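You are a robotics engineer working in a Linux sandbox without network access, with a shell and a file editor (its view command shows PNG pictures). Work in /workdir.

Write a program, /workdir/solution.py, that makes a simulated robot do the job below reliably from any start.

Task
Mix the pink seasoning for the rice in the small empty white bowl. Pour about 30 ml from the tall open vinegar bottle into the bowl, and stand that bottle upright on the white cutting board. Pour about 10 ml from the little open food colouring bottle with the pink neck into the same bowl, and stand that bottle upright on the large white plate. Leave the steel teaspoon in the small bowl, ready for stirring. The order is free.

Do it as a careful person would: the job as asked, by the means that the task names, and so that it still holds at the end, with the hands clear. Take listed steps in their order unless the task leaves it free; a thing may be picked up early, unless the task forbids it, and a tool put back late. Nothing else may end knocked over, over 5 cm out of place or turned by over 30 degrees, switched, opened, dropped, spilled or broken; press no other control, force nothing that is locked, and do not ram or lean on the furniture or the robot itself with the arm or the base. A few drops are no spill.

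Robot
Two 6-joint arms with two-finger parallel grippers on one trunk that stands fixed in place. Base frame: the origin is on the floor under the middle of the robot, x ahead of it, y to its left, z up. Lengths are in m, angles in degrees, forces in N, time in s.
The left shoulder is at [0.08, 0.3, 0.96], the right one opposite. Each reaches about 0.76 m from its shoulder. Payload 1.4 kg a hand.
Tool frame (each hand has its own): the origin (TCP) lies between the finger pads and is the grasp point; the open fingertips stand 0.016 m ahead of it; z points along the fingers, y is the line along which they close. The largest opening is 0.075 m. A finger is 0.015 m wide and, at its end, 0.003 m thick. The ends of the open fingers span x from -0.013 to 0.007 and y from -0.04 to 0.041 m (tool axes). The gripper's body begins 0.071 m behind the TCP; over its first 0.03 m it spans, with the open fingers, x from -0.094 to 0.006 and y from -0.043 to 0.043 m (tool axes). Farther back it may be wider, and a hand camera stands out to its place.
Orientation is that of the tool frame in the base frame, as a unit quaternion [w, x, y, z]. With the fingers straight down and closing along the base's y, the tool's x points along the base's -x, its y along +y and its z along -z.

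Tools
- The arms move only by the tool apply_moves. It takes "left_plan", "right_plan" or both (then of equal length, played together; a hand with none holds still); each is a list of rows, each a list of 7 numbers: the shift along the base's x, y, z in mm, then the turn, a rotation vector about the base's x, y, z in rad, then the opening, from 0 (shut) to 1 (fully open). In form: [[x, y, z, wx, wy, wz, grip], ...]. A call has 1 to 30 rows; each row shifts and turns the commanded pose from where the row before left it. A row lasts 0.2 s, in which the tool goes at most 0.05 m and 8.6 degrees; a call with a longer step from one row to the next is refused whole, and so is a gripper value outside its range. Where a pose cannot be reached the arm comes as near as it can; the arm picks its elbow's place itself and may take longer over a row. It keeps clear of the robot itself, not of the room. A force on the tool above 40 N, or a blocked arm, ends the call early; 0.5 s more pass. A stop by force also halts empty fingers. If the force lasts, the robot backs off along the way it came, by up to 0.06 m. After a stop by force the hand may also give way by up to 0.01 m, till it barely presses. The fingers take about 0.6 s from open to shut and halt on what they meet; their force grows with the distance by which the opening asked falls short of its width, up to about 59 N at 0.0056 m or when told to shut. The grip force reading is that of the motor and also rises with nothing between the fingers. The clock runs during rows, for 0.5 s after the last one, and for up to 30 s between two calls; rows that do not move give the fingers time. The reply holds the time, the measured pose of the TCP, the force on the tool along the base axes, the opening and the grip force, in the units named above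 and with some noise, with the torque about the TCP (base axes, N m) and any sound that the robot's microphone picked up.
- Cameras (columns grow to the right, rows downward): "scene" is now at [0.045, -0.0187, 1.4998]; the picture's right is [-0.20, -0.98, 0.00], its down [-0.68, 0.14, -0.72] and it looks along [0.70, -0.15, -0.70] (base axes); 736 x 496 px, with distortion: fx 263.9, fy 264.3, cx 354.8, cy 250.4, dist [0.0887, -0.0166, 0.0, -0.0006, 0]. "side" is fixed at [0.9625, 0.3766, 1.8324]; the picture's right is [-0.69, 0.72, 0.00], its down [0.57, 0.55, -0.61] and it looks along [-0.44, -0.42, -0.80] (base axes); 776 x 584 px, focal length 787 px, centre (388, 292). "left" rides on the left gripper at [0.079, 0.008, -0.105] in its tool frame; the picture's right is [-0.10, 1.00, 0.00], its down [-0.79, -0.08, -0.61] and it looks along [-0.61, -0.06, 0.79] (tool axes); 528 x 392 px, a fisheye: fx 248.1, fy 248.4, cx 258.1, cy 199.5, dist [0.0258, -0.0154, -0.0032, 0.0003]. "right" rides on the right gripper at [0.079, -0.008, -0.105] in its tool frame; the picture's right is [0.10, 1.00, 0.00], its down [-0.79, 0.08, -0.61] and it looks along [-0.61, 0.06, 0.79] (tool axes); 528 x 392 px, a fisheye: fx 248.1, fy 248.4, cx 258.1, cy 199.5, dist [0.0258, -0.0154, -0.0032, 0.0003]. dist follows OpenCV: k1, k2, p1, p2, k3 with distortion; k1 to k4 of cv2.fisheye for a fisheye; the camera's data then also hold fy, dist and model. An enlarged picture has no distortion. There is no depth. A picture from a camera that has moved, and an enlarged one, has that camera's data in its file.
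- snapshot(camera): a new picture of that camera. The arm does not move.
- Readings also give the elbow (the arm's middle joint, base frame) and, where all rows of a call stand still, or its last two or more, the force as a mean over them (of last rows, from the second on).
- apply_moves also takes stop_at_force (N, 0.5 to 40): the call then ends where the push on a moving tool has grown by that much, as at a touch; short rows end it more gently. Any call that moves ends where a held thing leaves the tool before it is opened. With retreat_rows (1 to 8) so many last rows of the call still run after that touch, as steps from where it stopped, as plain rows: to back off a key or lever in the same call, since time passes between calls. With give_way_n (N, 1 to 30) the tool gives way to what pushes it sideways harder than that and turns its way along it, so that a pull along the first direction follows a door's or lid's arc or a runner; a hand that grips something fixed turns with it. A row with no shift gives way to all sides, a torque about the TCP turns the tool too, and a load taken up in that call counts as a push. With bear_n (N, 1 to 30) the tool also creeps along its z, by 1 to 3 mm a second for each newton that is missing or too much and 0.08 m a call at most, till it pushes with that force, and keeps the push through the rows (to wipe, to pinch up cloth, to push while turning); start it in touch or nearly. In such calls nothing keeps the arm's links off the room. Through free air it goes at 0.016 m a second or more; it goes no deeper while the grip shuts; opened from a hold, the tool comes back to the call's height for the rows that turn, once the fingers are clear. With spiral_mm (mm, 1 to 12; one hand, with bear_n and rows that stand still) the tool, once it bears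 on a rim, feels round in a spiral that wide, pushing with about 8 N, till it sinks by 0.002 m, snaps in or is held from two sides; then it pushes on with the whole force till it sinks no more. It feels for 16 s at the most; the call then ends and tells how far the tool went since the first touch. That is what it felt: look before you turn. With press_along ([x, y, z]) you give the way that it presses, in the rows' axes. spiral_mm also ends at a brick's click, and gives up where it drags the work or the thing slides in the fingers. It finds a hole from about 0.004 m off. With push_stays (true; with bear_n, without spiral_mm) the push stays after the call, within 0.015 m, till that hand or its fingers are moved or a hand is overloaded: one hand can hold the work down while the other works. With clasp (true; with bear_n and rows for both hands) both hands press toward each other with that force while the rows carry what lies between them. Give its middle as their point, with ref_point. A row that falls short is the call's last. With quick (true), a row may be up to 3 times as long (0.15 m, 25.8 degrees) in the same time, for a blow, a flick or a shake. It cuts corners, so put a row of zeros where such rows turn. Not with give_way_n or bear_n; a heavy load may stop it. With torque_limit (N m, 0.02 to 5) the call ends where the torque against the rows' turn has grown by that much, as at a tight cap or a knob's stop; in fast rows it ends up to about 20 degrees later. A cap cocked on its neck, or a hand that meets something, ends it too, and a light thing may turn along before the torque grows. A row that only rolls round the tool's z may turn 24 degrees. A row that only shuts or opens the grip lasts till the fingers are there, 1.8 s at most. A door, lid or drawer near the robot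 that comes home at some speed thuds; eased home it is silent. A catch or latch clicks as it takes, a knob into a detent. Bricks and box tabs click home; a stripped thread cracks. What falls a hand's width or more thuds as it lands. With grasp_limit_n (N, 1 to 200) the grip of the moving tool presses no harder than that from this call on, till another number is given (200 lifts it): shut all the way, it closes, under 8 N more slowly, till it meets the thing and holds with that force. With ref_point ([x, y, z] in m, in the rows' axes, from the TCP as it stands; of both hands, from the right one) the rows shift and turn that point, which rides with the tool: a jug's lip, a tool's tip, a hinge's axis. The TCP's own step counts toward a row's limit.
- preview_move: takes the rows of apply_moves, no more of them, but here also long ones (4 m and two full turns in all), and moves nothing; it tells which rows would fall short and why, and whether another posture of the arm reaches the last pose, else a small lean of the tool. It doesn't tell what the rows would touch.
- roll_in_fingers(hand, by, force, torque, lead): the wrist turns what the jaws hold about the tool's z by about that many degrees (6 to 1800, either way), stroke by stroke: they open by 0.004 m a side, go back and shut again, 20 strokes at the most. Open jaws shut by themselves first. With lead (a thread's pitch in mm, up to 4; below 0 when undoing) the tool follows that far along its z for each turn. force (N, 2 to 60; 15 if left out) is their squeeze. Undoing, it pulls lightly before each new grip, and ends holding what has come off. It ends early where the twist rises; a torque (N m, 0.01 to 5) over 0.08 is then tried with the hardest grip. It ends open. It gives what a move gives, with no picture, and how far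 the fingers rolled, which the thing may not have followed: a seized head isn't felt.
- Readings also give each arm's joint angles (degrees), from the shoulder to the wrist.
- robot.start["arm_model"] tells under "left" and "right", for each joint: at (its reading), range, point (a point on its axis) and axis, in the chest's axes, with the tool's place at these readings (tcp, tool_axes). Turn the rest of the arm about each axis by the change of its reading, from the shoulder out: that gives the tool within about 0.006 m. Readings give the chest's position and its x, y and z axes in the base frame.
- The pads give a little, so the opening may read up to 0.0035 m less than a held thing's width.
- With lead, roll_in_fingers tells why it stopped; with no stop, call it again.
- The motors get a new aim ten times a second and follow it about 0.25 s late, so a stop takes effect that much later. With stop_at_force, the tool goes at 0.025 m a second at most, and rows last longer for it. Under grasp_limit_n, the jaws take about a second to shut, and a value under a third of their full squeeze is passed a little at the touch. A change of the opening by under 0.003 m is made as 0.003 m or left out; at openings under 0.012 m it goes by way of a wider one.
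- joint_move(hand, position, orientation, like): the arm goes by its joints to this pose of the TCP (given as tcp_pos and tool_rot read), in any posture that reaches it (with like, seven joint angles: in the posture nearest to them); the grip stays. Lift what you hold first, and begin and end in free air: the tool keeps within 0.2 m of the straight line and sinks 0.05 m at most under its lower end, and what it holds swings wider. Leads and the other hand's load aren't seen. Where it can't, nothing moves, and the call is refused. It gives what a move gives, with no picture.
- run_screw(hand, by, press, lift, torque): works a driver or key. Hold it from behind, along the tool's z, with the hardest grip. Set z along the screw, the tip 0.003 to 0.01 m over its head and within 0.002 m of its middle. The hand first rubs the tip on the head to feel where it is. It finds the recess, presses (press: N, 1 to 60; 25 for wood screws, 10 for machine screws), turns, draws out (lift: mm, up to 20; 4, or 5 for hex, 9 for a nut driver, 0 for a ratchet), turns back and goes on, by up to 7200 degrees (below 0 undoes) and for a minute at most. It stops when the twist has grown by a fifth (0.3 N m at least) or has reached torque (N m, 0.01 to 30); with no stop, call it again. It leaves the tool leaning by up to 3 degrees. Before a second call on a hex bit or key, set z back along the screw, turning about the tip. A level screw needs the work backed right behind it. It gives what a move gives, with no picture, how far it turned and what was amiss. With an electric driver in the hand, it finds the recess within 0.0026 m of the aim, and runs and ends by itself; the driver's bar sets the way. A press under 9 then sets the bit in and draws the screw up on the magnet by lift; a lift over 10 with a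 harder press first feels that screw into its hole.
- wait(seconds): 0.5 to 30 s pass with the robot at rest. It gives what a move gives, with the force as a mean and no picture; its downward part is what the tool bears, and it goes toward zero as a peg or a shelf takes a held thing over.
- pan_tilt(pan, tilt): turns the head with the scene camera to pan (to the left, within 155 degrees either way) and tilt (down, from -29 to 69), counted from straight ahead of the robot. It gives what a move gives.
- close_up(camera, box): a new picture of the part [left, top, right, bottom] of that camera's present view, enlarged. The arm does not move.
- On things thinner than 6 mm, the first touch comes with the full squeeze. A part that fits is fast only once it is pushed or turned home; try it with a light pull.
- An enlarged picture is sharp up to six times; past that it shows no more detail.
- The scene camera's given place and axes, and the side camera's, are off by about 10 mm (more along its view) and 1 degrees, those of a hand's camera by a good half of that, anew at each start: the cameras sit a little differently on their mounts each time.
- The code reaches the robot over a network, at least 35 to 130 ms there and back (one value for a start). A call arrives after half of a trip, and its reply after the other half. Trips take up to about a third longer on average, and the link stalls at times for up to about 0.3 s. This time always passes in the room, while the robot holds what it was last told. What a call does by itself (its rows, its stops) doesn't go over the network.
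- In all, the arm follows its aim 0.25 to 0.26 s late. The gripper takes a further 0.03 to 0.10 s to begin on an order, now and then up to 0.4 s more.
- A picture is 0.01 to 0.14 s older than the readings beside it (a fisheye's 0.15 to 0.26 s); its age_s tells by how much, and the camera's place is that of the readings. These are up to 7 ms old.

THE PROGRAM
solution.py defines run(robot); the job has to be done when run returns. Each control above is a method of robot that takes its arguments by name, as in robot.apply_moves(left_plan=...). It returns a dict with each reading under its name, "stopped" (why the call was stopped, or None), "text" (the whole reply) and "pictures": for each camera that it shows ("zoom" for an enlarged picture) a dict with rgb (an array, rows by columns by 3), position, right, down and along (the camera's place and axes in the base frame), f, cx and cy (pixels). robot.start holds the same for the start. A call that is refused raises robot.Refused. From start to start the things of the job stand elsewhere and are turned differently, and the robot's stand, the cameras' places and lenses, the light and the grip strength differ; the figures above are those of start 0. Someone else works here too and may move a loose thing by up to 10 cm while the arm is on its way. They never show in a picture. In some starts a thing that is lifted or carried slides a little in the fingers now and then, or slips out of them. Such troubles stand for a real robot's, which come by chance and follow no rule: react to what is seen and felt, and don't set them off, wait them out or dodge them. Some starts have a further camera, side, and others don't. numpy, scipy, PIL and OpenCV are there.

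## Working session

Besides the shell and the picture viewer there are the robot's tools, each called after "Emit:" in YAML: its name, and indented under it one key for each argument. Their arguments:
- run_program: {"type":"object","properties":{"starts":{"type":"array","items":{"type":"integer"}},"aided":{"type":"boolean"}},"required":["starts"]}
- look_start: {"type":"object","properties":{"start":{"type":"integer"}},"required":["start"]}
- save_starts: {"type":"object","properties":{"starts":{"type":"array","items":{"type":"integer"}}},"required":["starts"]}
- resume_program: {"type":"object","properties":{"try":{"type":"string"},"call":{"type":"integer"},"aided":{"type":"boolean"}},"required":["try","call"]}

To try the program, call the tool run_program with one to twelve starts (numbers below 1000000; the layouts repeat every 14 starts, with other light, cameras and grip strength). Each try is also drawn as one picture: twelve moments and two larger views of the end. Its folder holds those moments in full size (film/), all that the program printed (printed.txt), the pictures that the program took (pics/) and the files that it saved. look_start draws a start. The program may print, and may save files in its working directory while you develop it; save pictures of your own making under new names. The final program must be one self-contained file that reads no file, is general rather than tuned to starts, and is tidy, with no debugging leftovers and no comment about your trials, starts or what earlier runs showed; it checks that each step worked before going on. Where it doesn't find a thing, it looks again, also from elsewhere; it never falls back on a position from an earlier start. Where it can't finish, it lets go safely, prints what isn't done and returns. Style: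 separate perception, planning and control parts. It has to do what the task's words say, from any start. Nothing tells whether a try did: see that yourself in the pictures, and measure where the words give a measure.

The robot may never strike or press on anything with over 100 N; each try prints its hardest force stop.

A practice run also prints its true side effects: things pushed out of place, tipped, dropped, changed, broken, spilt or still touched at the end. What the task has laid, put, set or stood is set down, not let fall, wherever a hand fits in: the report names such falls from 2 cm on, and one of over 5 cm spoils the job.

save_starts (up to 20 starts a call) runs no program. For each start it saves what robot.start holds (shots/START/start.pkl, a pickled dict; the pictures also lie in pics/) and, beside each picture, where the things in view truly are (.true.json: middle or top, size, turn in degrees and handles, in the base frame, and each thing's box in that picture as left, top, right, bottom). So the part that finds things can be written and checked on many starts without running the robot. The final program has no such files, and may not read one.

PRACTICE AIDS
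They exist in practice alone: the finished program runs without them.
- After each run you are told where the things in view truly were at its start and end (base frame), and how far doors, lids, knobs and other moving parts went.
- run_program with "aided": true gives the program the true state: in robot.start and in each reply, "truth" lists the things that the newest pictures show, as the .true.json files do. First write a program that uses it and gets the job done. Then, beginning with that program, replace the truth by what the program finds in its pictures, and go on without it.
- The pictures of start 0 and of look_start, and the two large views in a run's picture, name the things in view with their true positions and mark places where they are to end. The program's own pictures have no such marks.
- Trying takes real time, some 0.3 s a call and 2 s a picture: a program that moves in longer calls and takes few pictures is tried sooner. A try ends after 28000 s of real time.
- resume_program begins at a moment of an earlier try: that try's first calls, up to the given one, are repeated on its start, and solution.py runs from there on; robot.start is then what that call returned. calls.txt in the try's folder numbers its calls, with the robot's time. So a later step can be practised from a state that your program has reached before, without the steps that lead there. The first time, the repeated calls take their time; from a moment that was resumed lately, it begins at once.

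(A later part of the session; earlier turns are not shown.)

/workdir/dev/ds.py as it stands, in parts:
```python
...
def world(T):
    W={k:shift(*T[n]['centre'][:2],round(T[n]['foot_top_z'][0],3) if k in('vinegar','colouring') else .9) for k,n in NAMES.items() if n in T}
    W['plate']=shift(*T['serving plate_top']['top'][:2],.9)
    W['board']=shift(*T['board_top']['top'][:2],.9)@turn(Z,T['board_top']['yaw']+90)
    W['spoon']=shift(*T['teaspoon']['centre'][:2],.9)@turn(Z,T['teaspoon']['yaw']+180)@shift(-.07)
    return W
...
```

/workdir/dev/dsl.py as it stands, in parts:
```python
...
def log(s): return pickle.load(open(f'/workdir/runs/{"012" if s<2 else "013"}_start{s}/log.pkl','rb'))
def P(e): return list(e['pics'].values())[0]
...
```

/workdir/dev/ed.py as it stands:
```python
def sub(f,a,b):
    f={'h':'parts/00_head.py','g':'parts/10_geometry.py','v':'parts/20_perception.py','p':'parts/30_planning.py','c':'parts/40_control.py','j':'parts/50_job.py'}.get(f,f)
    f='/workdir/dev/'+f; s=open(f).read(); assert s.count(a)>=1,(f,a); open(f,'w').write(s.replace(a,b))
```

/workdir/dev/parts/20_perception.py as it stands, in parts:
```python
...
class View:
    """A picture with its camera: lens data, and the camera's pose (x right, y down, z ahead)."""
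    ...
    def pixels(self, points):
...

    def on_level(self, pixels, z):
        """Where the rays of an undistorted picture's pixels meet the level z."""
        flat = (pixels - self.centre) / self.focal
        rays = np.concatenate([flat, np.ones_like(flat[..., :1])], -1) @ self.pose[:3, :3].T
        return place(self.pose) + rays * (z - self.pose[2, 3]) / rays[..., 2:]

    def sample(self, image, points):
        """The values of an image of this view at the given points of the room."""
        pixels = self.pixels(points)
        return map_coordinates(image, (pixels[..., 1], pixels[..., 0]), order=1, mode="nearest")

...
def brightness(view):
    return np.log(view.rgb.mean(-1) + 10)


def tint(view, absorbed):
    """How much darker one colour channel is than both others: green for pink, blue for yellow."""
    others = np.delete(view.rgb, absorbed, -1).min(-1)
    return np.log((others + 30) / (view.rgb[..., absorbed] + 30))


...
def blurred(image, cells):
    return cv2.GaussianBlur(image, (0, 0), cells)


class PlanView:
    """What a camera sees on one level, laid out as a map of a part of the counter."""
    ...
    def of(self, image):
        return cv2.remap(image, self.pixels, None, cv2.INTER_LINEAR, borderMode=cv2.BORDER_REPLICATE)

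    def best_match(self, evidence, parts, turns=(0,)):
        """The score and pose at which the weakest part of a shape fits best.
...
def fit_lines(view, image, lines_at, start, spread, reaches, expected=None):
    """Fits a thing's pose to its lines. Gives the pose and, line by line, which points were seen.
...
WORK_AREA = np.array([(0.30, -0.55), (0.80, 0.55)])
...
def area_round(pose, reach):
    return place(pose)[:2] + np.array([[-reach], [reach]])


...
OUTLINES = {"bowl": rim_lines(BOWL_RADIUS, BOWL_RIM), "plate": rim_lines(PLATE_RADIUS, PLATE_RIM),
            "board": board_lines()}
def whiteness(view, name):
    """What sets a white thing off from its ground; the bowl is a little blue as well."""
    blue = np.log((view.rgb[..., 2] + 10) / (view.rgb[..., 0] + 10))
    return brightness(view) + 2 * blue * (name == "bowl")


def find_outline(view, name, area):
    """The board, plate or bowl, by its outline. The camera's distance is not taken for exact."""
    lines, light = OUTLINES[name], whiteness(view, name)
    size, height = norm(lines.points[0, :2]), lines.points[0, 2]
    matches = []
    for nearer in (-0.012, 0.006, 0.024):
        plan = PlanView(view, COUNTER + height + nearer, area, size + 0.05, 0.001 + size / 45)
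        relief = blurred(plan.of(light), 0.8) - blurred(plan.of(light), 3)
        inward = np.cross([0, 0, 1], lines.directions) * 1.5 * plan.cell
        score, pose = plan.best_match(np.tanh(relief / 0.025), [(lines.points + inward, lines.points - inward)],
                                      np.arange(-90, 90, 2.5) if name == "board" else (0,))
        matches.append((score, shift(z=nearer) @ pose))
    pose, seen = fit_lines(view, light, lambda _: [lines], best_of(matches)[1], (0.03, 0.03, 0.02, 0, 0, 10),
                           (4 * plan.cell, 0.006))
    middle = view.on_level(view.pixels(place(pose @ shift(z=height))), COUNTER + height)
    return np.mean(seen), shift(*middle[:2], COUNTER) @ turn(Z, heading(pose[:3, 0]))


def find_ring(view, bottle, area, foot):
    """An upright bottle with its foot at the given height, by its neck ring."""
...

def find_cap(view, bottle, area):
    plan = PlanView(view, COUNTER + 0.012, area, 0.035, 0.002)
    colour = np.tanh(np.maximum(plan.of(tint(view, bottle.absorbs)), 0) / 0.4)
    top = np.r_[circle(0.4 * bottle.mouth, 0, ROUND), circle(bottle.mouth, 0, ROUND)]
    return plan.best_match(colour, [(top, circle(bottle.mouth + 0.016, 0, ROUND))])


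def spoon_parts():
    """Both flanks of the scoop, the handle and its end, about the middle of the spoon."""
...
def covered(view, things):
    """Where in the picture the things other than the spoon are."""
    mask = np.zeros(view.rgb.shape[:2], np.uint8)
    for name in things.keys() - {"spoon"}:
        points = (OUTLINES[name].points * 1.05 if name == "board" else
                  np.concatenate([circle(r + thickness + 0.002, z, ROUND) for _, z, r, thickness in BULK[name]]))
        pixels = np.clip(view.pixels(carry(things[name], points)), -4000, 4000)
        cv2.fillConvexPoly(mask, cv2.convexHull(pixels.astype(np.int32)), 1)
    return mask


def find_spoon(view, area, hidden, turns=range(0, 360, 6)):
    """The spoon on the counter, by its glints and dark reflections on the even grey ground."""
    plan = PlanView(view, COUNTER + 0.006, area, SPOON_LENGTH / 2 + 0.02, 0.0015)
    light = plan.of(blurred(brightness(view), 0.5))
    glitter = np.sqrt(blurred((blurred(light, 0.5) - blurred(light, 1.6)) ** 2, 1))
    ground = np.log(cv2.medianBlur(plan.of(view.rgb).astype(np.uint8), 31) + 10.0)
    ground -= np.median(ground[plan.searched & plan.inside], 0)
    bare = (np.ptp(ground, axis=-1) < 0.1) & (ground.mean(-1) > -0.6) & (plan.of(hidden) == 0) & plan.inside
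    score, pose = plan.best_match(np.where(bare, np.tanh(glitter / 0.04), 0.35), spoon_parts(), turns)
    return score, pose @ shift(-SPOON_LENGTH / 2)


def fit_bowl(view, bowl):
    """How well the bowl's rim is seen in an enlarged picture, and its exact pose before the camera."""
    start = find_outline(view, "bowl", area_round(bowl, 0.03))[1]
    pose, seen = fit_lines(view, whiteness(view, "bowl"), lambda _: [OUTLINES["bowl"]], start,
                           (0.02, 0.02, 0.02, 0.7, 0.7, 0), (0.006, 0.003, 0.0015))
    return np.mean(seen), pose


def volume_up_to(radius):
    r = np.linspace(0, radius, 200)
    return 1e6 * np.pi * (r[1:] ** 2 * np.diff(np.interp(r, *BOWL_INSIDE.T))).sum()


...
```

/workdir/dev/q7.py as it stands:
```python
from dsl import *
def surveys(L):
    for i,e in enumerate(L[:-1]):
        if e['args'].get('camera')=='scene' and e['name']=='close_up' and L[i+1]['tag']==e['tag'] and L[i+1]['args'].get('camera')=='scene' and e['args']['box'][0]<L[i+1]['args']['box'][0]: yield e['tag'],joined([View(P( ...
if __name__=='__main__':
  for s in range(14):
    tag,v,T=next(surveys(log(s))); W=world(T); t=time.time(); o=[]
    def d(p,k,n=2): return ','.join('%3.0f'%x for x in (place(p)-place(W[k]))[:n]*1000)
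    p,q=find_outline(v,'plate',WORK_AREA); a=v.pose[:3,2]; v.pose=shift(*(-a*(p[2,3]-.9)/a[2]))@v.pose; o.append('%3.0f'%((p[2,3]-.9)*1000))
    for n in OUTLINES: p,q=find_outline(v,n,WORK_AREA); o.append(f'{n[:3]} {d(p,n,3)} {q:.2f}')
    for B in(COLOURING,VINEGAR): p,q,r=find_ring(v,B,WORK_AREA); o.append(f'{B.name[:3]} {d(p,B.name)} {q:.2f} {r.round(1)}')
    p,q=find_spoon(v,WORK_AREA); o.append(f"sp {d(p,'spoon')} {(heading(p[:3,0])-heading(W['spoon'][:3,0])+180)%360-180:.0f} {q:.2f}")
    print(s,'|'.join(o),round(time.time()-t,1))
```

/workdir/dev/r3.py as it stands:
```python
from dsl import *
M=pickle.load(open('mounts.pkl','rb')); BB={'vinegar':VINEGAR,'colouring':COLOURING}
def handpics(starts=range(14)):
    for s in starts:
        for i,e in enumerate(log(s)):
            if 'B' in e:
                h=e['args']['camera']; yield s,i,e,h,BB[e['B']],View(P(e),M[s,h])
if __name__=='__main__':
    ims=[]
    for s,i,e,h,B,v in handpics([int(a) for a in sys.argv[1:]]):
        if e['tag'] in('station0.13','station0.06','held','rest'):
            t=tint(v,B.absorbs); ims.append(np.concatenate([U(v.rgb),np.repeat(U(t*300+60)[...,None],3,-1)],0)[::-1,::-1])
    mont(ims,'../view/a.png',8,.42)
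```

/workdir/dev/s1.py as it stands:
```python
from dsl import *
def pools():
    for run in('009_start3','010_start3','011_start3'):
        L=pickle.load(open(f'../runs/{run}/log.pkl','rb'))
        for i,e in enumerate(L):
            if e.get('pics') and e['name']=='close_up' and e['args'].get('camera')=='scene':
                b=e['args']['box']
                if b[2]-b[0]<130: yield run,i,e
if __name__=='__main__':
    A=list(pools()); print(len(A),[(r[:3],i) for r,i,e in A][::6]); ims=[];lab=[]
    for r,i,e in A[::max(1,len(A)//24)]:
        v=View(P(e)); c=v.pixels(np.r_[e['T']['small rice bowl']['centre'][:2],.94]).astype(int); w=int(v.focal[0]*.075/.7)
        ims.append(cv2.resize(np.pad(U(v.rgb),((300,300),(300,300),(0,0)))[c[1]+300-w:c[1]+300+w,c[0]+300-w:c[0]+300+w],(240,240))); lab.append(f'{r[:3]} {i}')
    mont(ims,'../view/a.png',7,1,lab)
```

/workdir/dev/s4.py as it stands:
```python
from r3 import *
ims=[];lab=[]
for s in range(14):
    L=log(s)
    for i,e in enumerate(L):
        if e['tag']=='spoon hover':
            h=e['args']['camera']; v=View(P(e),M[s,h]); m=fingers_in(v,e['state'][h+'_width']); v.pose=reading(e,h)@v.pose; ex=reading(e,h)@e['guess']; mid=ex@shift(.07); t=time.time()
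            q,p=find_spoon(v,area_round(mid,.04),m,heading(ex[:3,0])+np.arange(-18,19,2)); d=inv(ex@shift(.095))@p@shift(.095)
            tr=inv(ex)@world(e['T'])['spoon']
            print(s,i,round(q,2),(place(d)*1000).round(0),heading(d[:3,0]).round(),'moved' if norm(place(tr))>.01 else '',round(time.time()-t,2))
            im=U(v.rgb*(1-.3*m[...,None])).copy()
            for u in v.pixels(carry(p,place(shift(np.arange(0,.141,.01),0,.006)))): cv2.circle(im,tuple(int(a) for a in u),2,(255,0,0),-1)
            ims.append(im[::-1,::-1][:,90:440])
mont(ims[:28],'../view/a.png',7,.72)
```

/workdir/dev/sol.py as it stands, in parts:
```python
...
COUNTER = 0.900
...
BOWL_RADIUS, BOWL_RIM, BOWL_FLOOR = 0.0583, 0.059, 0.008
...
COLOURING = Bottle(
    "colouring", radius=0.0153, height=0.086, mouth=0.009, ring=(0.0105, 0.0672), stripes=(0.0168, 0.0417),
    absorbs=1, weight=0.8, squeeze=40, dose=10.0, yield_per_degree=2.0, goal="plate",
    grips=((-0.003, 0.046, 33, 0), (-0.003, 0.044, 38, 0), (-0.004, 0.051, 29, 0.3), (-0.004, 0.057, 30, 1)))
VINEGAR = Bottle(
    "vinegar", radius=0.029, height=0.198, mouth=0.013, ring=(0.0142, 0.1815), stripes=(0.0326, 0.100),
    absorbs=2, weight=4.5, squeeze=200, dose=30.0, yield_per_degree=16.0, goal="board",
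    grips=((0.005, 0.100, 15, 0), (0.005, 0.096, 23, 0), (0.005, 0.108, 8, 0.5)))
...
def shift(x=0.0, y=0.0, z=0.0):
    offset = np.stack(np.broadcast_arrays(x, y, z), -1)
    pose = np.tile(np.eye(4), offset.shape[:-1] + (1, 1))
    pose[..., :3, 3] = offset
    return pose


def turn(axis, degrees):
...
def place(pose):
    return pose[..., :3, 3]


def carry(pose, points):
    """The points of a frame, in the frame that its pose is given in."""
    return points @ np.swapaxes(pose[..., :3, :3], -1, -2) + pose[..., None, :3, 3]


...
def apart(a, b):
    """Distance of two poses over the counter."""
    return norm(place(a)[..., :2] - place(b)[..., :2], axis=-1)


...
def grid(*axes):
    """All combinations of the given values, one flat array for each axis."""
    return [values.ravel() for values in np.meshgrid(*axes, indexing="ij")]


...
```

View /workdir/view/a.png

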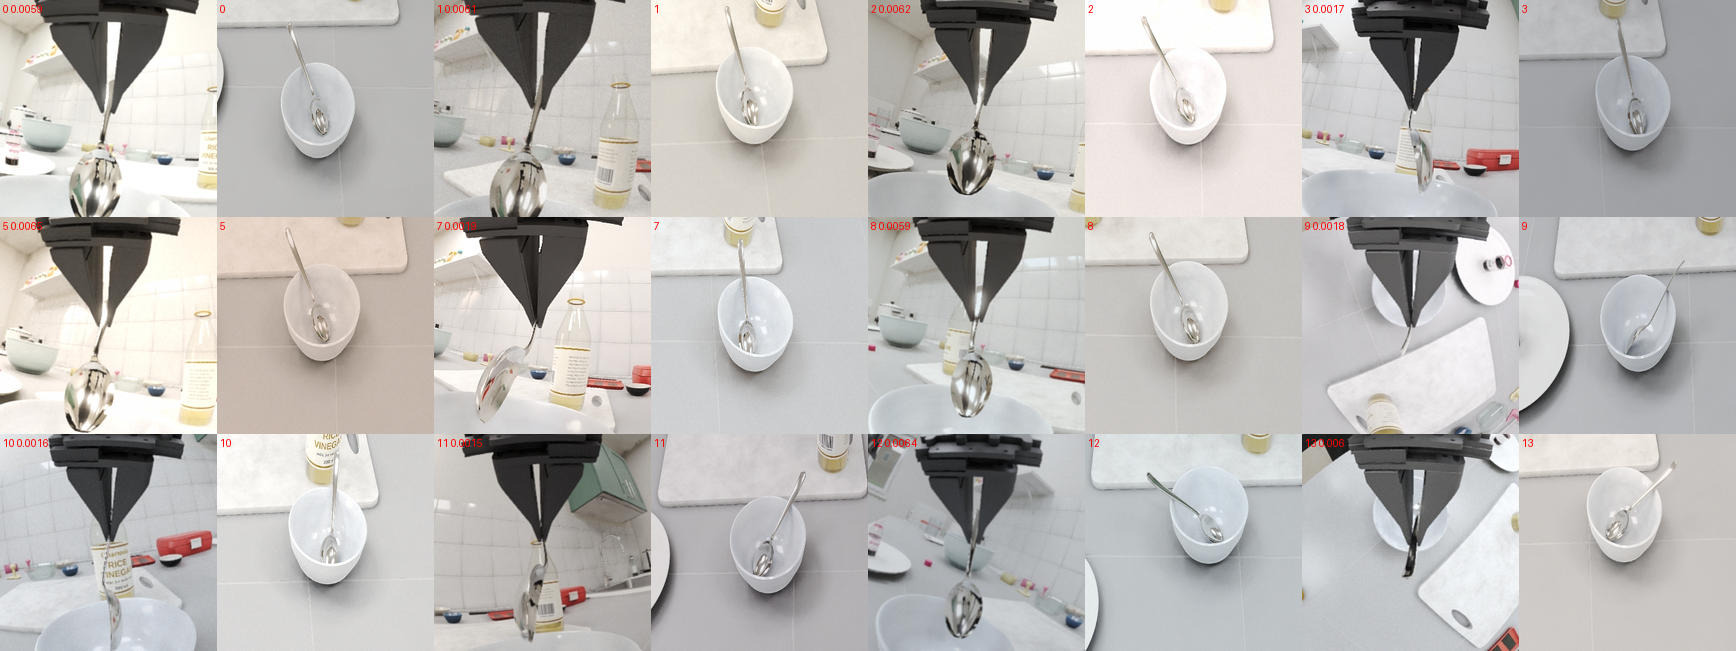

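```bash
cd /workdir/dev; python3 - <<'E'
from ed import sub
import re
s=open('parts/20_perception.py').read()
# drop on_level
i=s.index('    def on_level'); j=s.index('    def sample'); s=s[:i]+s[j:]
s=s.replace('''    middle = view.on_level(view.pixels(place(pose @ shift(z=height))), COUNTER + height)
''','''    eye, sight = place(view.pose), place(pose @ shift(z=height)) - place(view.pose)
    middle = eye + sight * (COUNTER + height - eye[2]) / sight[2]
''')
s=s.replace('''def find_cap(view, bottle, area):
    plan = PlanView(view, COUNTER + 0.012, area, 0.035, 0.002)
    colour = np.tanh(np.maximum(plan.of(tint(view, bottle.absorbs)), 0) / 0.4)
''','''def find_cap(view, bottle, area, hidden):
    plan = PlanView(view, COUNTER + 0.012, area, 0.035, 0.002)
    colour = np.tanh(np.maximum(plan.of(tint(view, bottle.absorbs)), 0) / 0.4) * (plan.of(hidden) == 0)
''')
s=s.replace('''    """Where in the picture the things other than the spoon are."""
    mask = np.zeros(view.rgb.shape[:2], np.uint8)
    for name in things.keys() - {"spoon"}:''','''    """Where in the picture these things are."""
    mask = np.zeros(view.rgb.shape[:2], np.uint8)
    for name in things:''')
s=s.replace('''    score, pose = plan.best_match(np.where(bare, np.tanh(glitter / 0.04), 0.35), spoon_parts(), turns)
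''','''    glitter /= np.clip(5 * np.median(glitter[plan.searched]), 0.015, 0.04)
    score, pose = plan.best_match(np.where(bare, np.tanh(glitter), 0.35), spoon_parts(), turns)
''')
i=s.index('def fit_bowl'); j=s.index('def volume_up_to')
s=s[:i]+'''def refit_outline(view, name, pose, free=False):
    """How much of an outline is seen close to a pose, and where exactly.

    If free, distance and tilt are fitted too, which takes out the camera's own error.
    """
    spread = (0.02, 0.02, 0.02, 0.7, 0.7, 0) if free else (0.005, 0.005, 0.001, 0, 0, 1)
    pose, seen = fit_lines(view, whiteness(view, name), lambda _: [OUTLINES[name]], pose, spread,
                           (0.006, 0.003, 0.0015 if name == "bowl" else 0.003))
    return np.mean(seen), pose


def spoon_leans_in(view, bowl):
    """How clearly a handle is seen to rise from within the bowl and over its rim."""
    light = brightness(view)
    per_mm = 0.001 * view.focal[0] / norm(place(bowl) - place(view.pose))
    relief = np.abs(blurred(light, 0.3 * per_mm) - blurred(light, 1.2 * per_mm))
    evidence = np.tanh(blurred(relief, 0.6 * per_mm) / 0.025)
    toward, aside = grid(np.arange(0, 360, 2), np.arange(-0.03, 0.031, 0.002))
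    poses = bowl @ turn(Z, toward) @ shift(-0.02, aside, BOWL_FLOOR + 0.008) @ turn(Y, -35)
    score = np.inf
    for along in (np.arange(0.055, 0.085, 0.003), np.arange(0.1, 0.13, 0.003)):
        on, left, right = (view.sample(evidence, carry(poses, place(shift(along, y)))) for y in (0, 0.009, -0.009))
        score = np.minimum(score, (on - (left + right) / 2).mean(-1))
    return score.max()


'''+s[j:]
open('parts/20_perception.py','w').write(s)
E
cat > s6.py <<'E'
from r3 import *
from q7 import surveys
pos=[];neg=[]
for s in range(14):
    L=log(s)
    for i,e in enumerate(L):
        if e['tag'] in('endbowl','pool'):
            v=View(P(e)); b=refit_outline(v,'bowl',find_outline(v,'bowl',area_round(world(e['T'])['bowl'],.03))[1],True)[1]; (pos if e['tag']=='endbowl' else neg).append(round(float(spoon_leans_in(v,b)),2))
print(pos,neg)
from s1 import pools
print([round(float(spoon_leans_in(View(P(e)),shift(-.003,-.009)@shift(*e['T']['small rice bowl']['centre'][:2],.9))),2) for r,i,e in list(pools())[::9]])
E
python3 s6.py; python3 s4.py | cut -c1-50 | paste - - -
cat > s7.py <<'E'
from r3 import *
from q7 import surveys
for s in range(14):
    S_=[x for x in surveys(log(s)) if x[0] in('survey','end')]; o=[]
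    for tag,v,T in (S_[0],S_[2],S_[-1]):
        W=world(T); th={n:find_outline(v,n,area_round(W[n],.04))[1] for n in OUTLINES}
        for B in(COLOURING,VINEGAR): th[B.name]=find_ring(v,B,area_round(W[B.name],.05),W[B.name][2,3])[1]
        for B,n in((COLOURING,'pink cap'),(VINEGAR,'yellow cap')):
            q,p=find_cap(v,B,WORK_AREA,covered(v,{k:th[k] for k in('bowl','vinegar','colouring')})); th[n]=p; o.append('%.2f/%.0f'%(q,1000*apart(p,W[n])))
        q,p=find_spoon(v,WORK_AREA,covered(v,th)); o.append('sp %.2f/%.0f |'%(q,1000*apart(p,W['spoon'])))
    print(s,*o)
E
python3 s7.py
```

```text
[0.83, 0.7, 0.71, 0.72, 0.34, 0.65, 0.63, 0.55, 0.59, 0.48, 0.69, 0.52, 0.71] [0.45, 0.08, 0.17, 0.07, 0.32, 0.09, 0.35, 0.08, 0.31, 0.07, 0.39, 0.09, 0.37, 0.08, 0.39, 0.09, 0.45, 0.13, 0.41, 0.25, 0.25, 0.1, 0.42, 0.21, 0.41, 0.11, 0.36, 0.2]
[0.25, 0.24, 0.23, 0.06, 0.21, 0.25, 0.27, 0.25, 0.32, 0.24, 0.36, 0.3, 0.4, 0.26, 0.23]
0 41 0.08 [-23.  56.   0.] 18.0 moved 0.18	0 44 0.6 [12.  8. -0.] -2.0  0.18	1 41 0.06 [  1. -31.  -0.] 18.0 moved 0.18
1 44 0.55 [ 1. -0. -0.] 2.0  0.18	2 41 0.69 [ 1. -0. -0.] -2.0  0.17	3 41 0.72 [ 6. -5.  0.] 4.0  0.18
4 41 0.7 [11.  0. -0.] -2.0  0.18	5 41 0.41 [-4. -2.  0.] -0.0  0.17	6 41 0.23 [ -2. -40.   0.] -6.0 moved 0.18
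7 41 0.62 [14.  1. -0.] 2.0  0.17	8 41 0.74 [ 9.  0. -0.] 2.0  0.17	9 41 0.57 [ 3. -8. -0.] -6.0  0.17
10 41 0.65 [-12.  -2.   0.] 4.0  0.18	11 41 0.14 [-23.  48.   0.] 16.0 moved 0.18	11 44 0.48 [-6.  3.  0.] 2.0  0.18
12 41 0.61 [-7.  1.  0.] 2.0  0.19	13 41 0.64 [11.  1. -0.] -2.0  0.18	
0 0.63/21 0.94/33 sp 0.54/15 | 0.64/21 0.95/34 sp 0.54/15 | 0.64/21 0.95/33 sp 0.42/531 |
1 0.62/15 0.87/13 sp 0.58/5 | 0.60/15 0.87/13 sp 0.58/5 | 0.61/15 0.87/13 sp 0.38/286 |
2 0.60/11 0.91/9 sp 0.48/10 | 0.59/13 0.91/9 sp 0.50/10 | 0.59/13 0.91/9 sp 0.36/536 |
3 0.67/21 0.96/7 sp 0.60/6 | 0.65/21 0.95/7 sp 0.61/8 | 0.65/21 0.95/7 sp 0.37/179 |
4 0.70/6 0.95/17 sp 0.70/11 | 0.69/6 0.95/17 sp 0.64/12 | 0.70/6 0.95/17 sp 0.37/464 |
5 0.50/9 0.38/6 sp 0.53/11 | 0.50/9 0.84/9 sp 0.52/13 | 0.50/9 0.84/9 sp 0.38/463 |
6 0.68/17 0.97/22 sp 0.64/21 | 0.68/18 0.97/22 sp 0.65/21 | 0.68/18 0.97/22 sp 0.65/21 |
7 0.67/13 0.96/21 sp 0.56/7 | 0.66/13 0.96/21 sp 0.56/7 | 0.67/13 0.96/21 sp 0.37/578 |
8 0.55/27 0.92/3 sp 0.66/11 | 0.53/23 0.92/3 sp 0.66/12 | 0.53/24 0.92/3 sp 0.40/595 |
9 0.64/34 0.96/14 sp 0.61/17 | 0.63/34 0.96/14 sp 0.61/17 | 0.63/34 0.96/14 sp 0.38/289 |
10 0.72/18 0.94/6 sp 0.65/10 | 0.71/18 0.94/6 sp 0.64/10 | 0.71/18 0.94/6 sp 0.42/215 |
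11 0.66/30 0.95/17 sp 0.61/16 | 0.63/34 0.95/17 sp 0.63/16 | 0.64/34 0.95/17 sp 0.39/390 |
12 0.74/33 0.94/39 sp 0.57/36 | 0.73/33 0.94/39 sp 0.58/36 | 0.73/33 0.94/39 sp 0.42/489 |
13 0.64/13 0.62/31 sp 0.67/27 | 0.61/11 0.91/31 sp 0.67/27 | 0.62/13 0.91/31 sp 0.41/454 |
```

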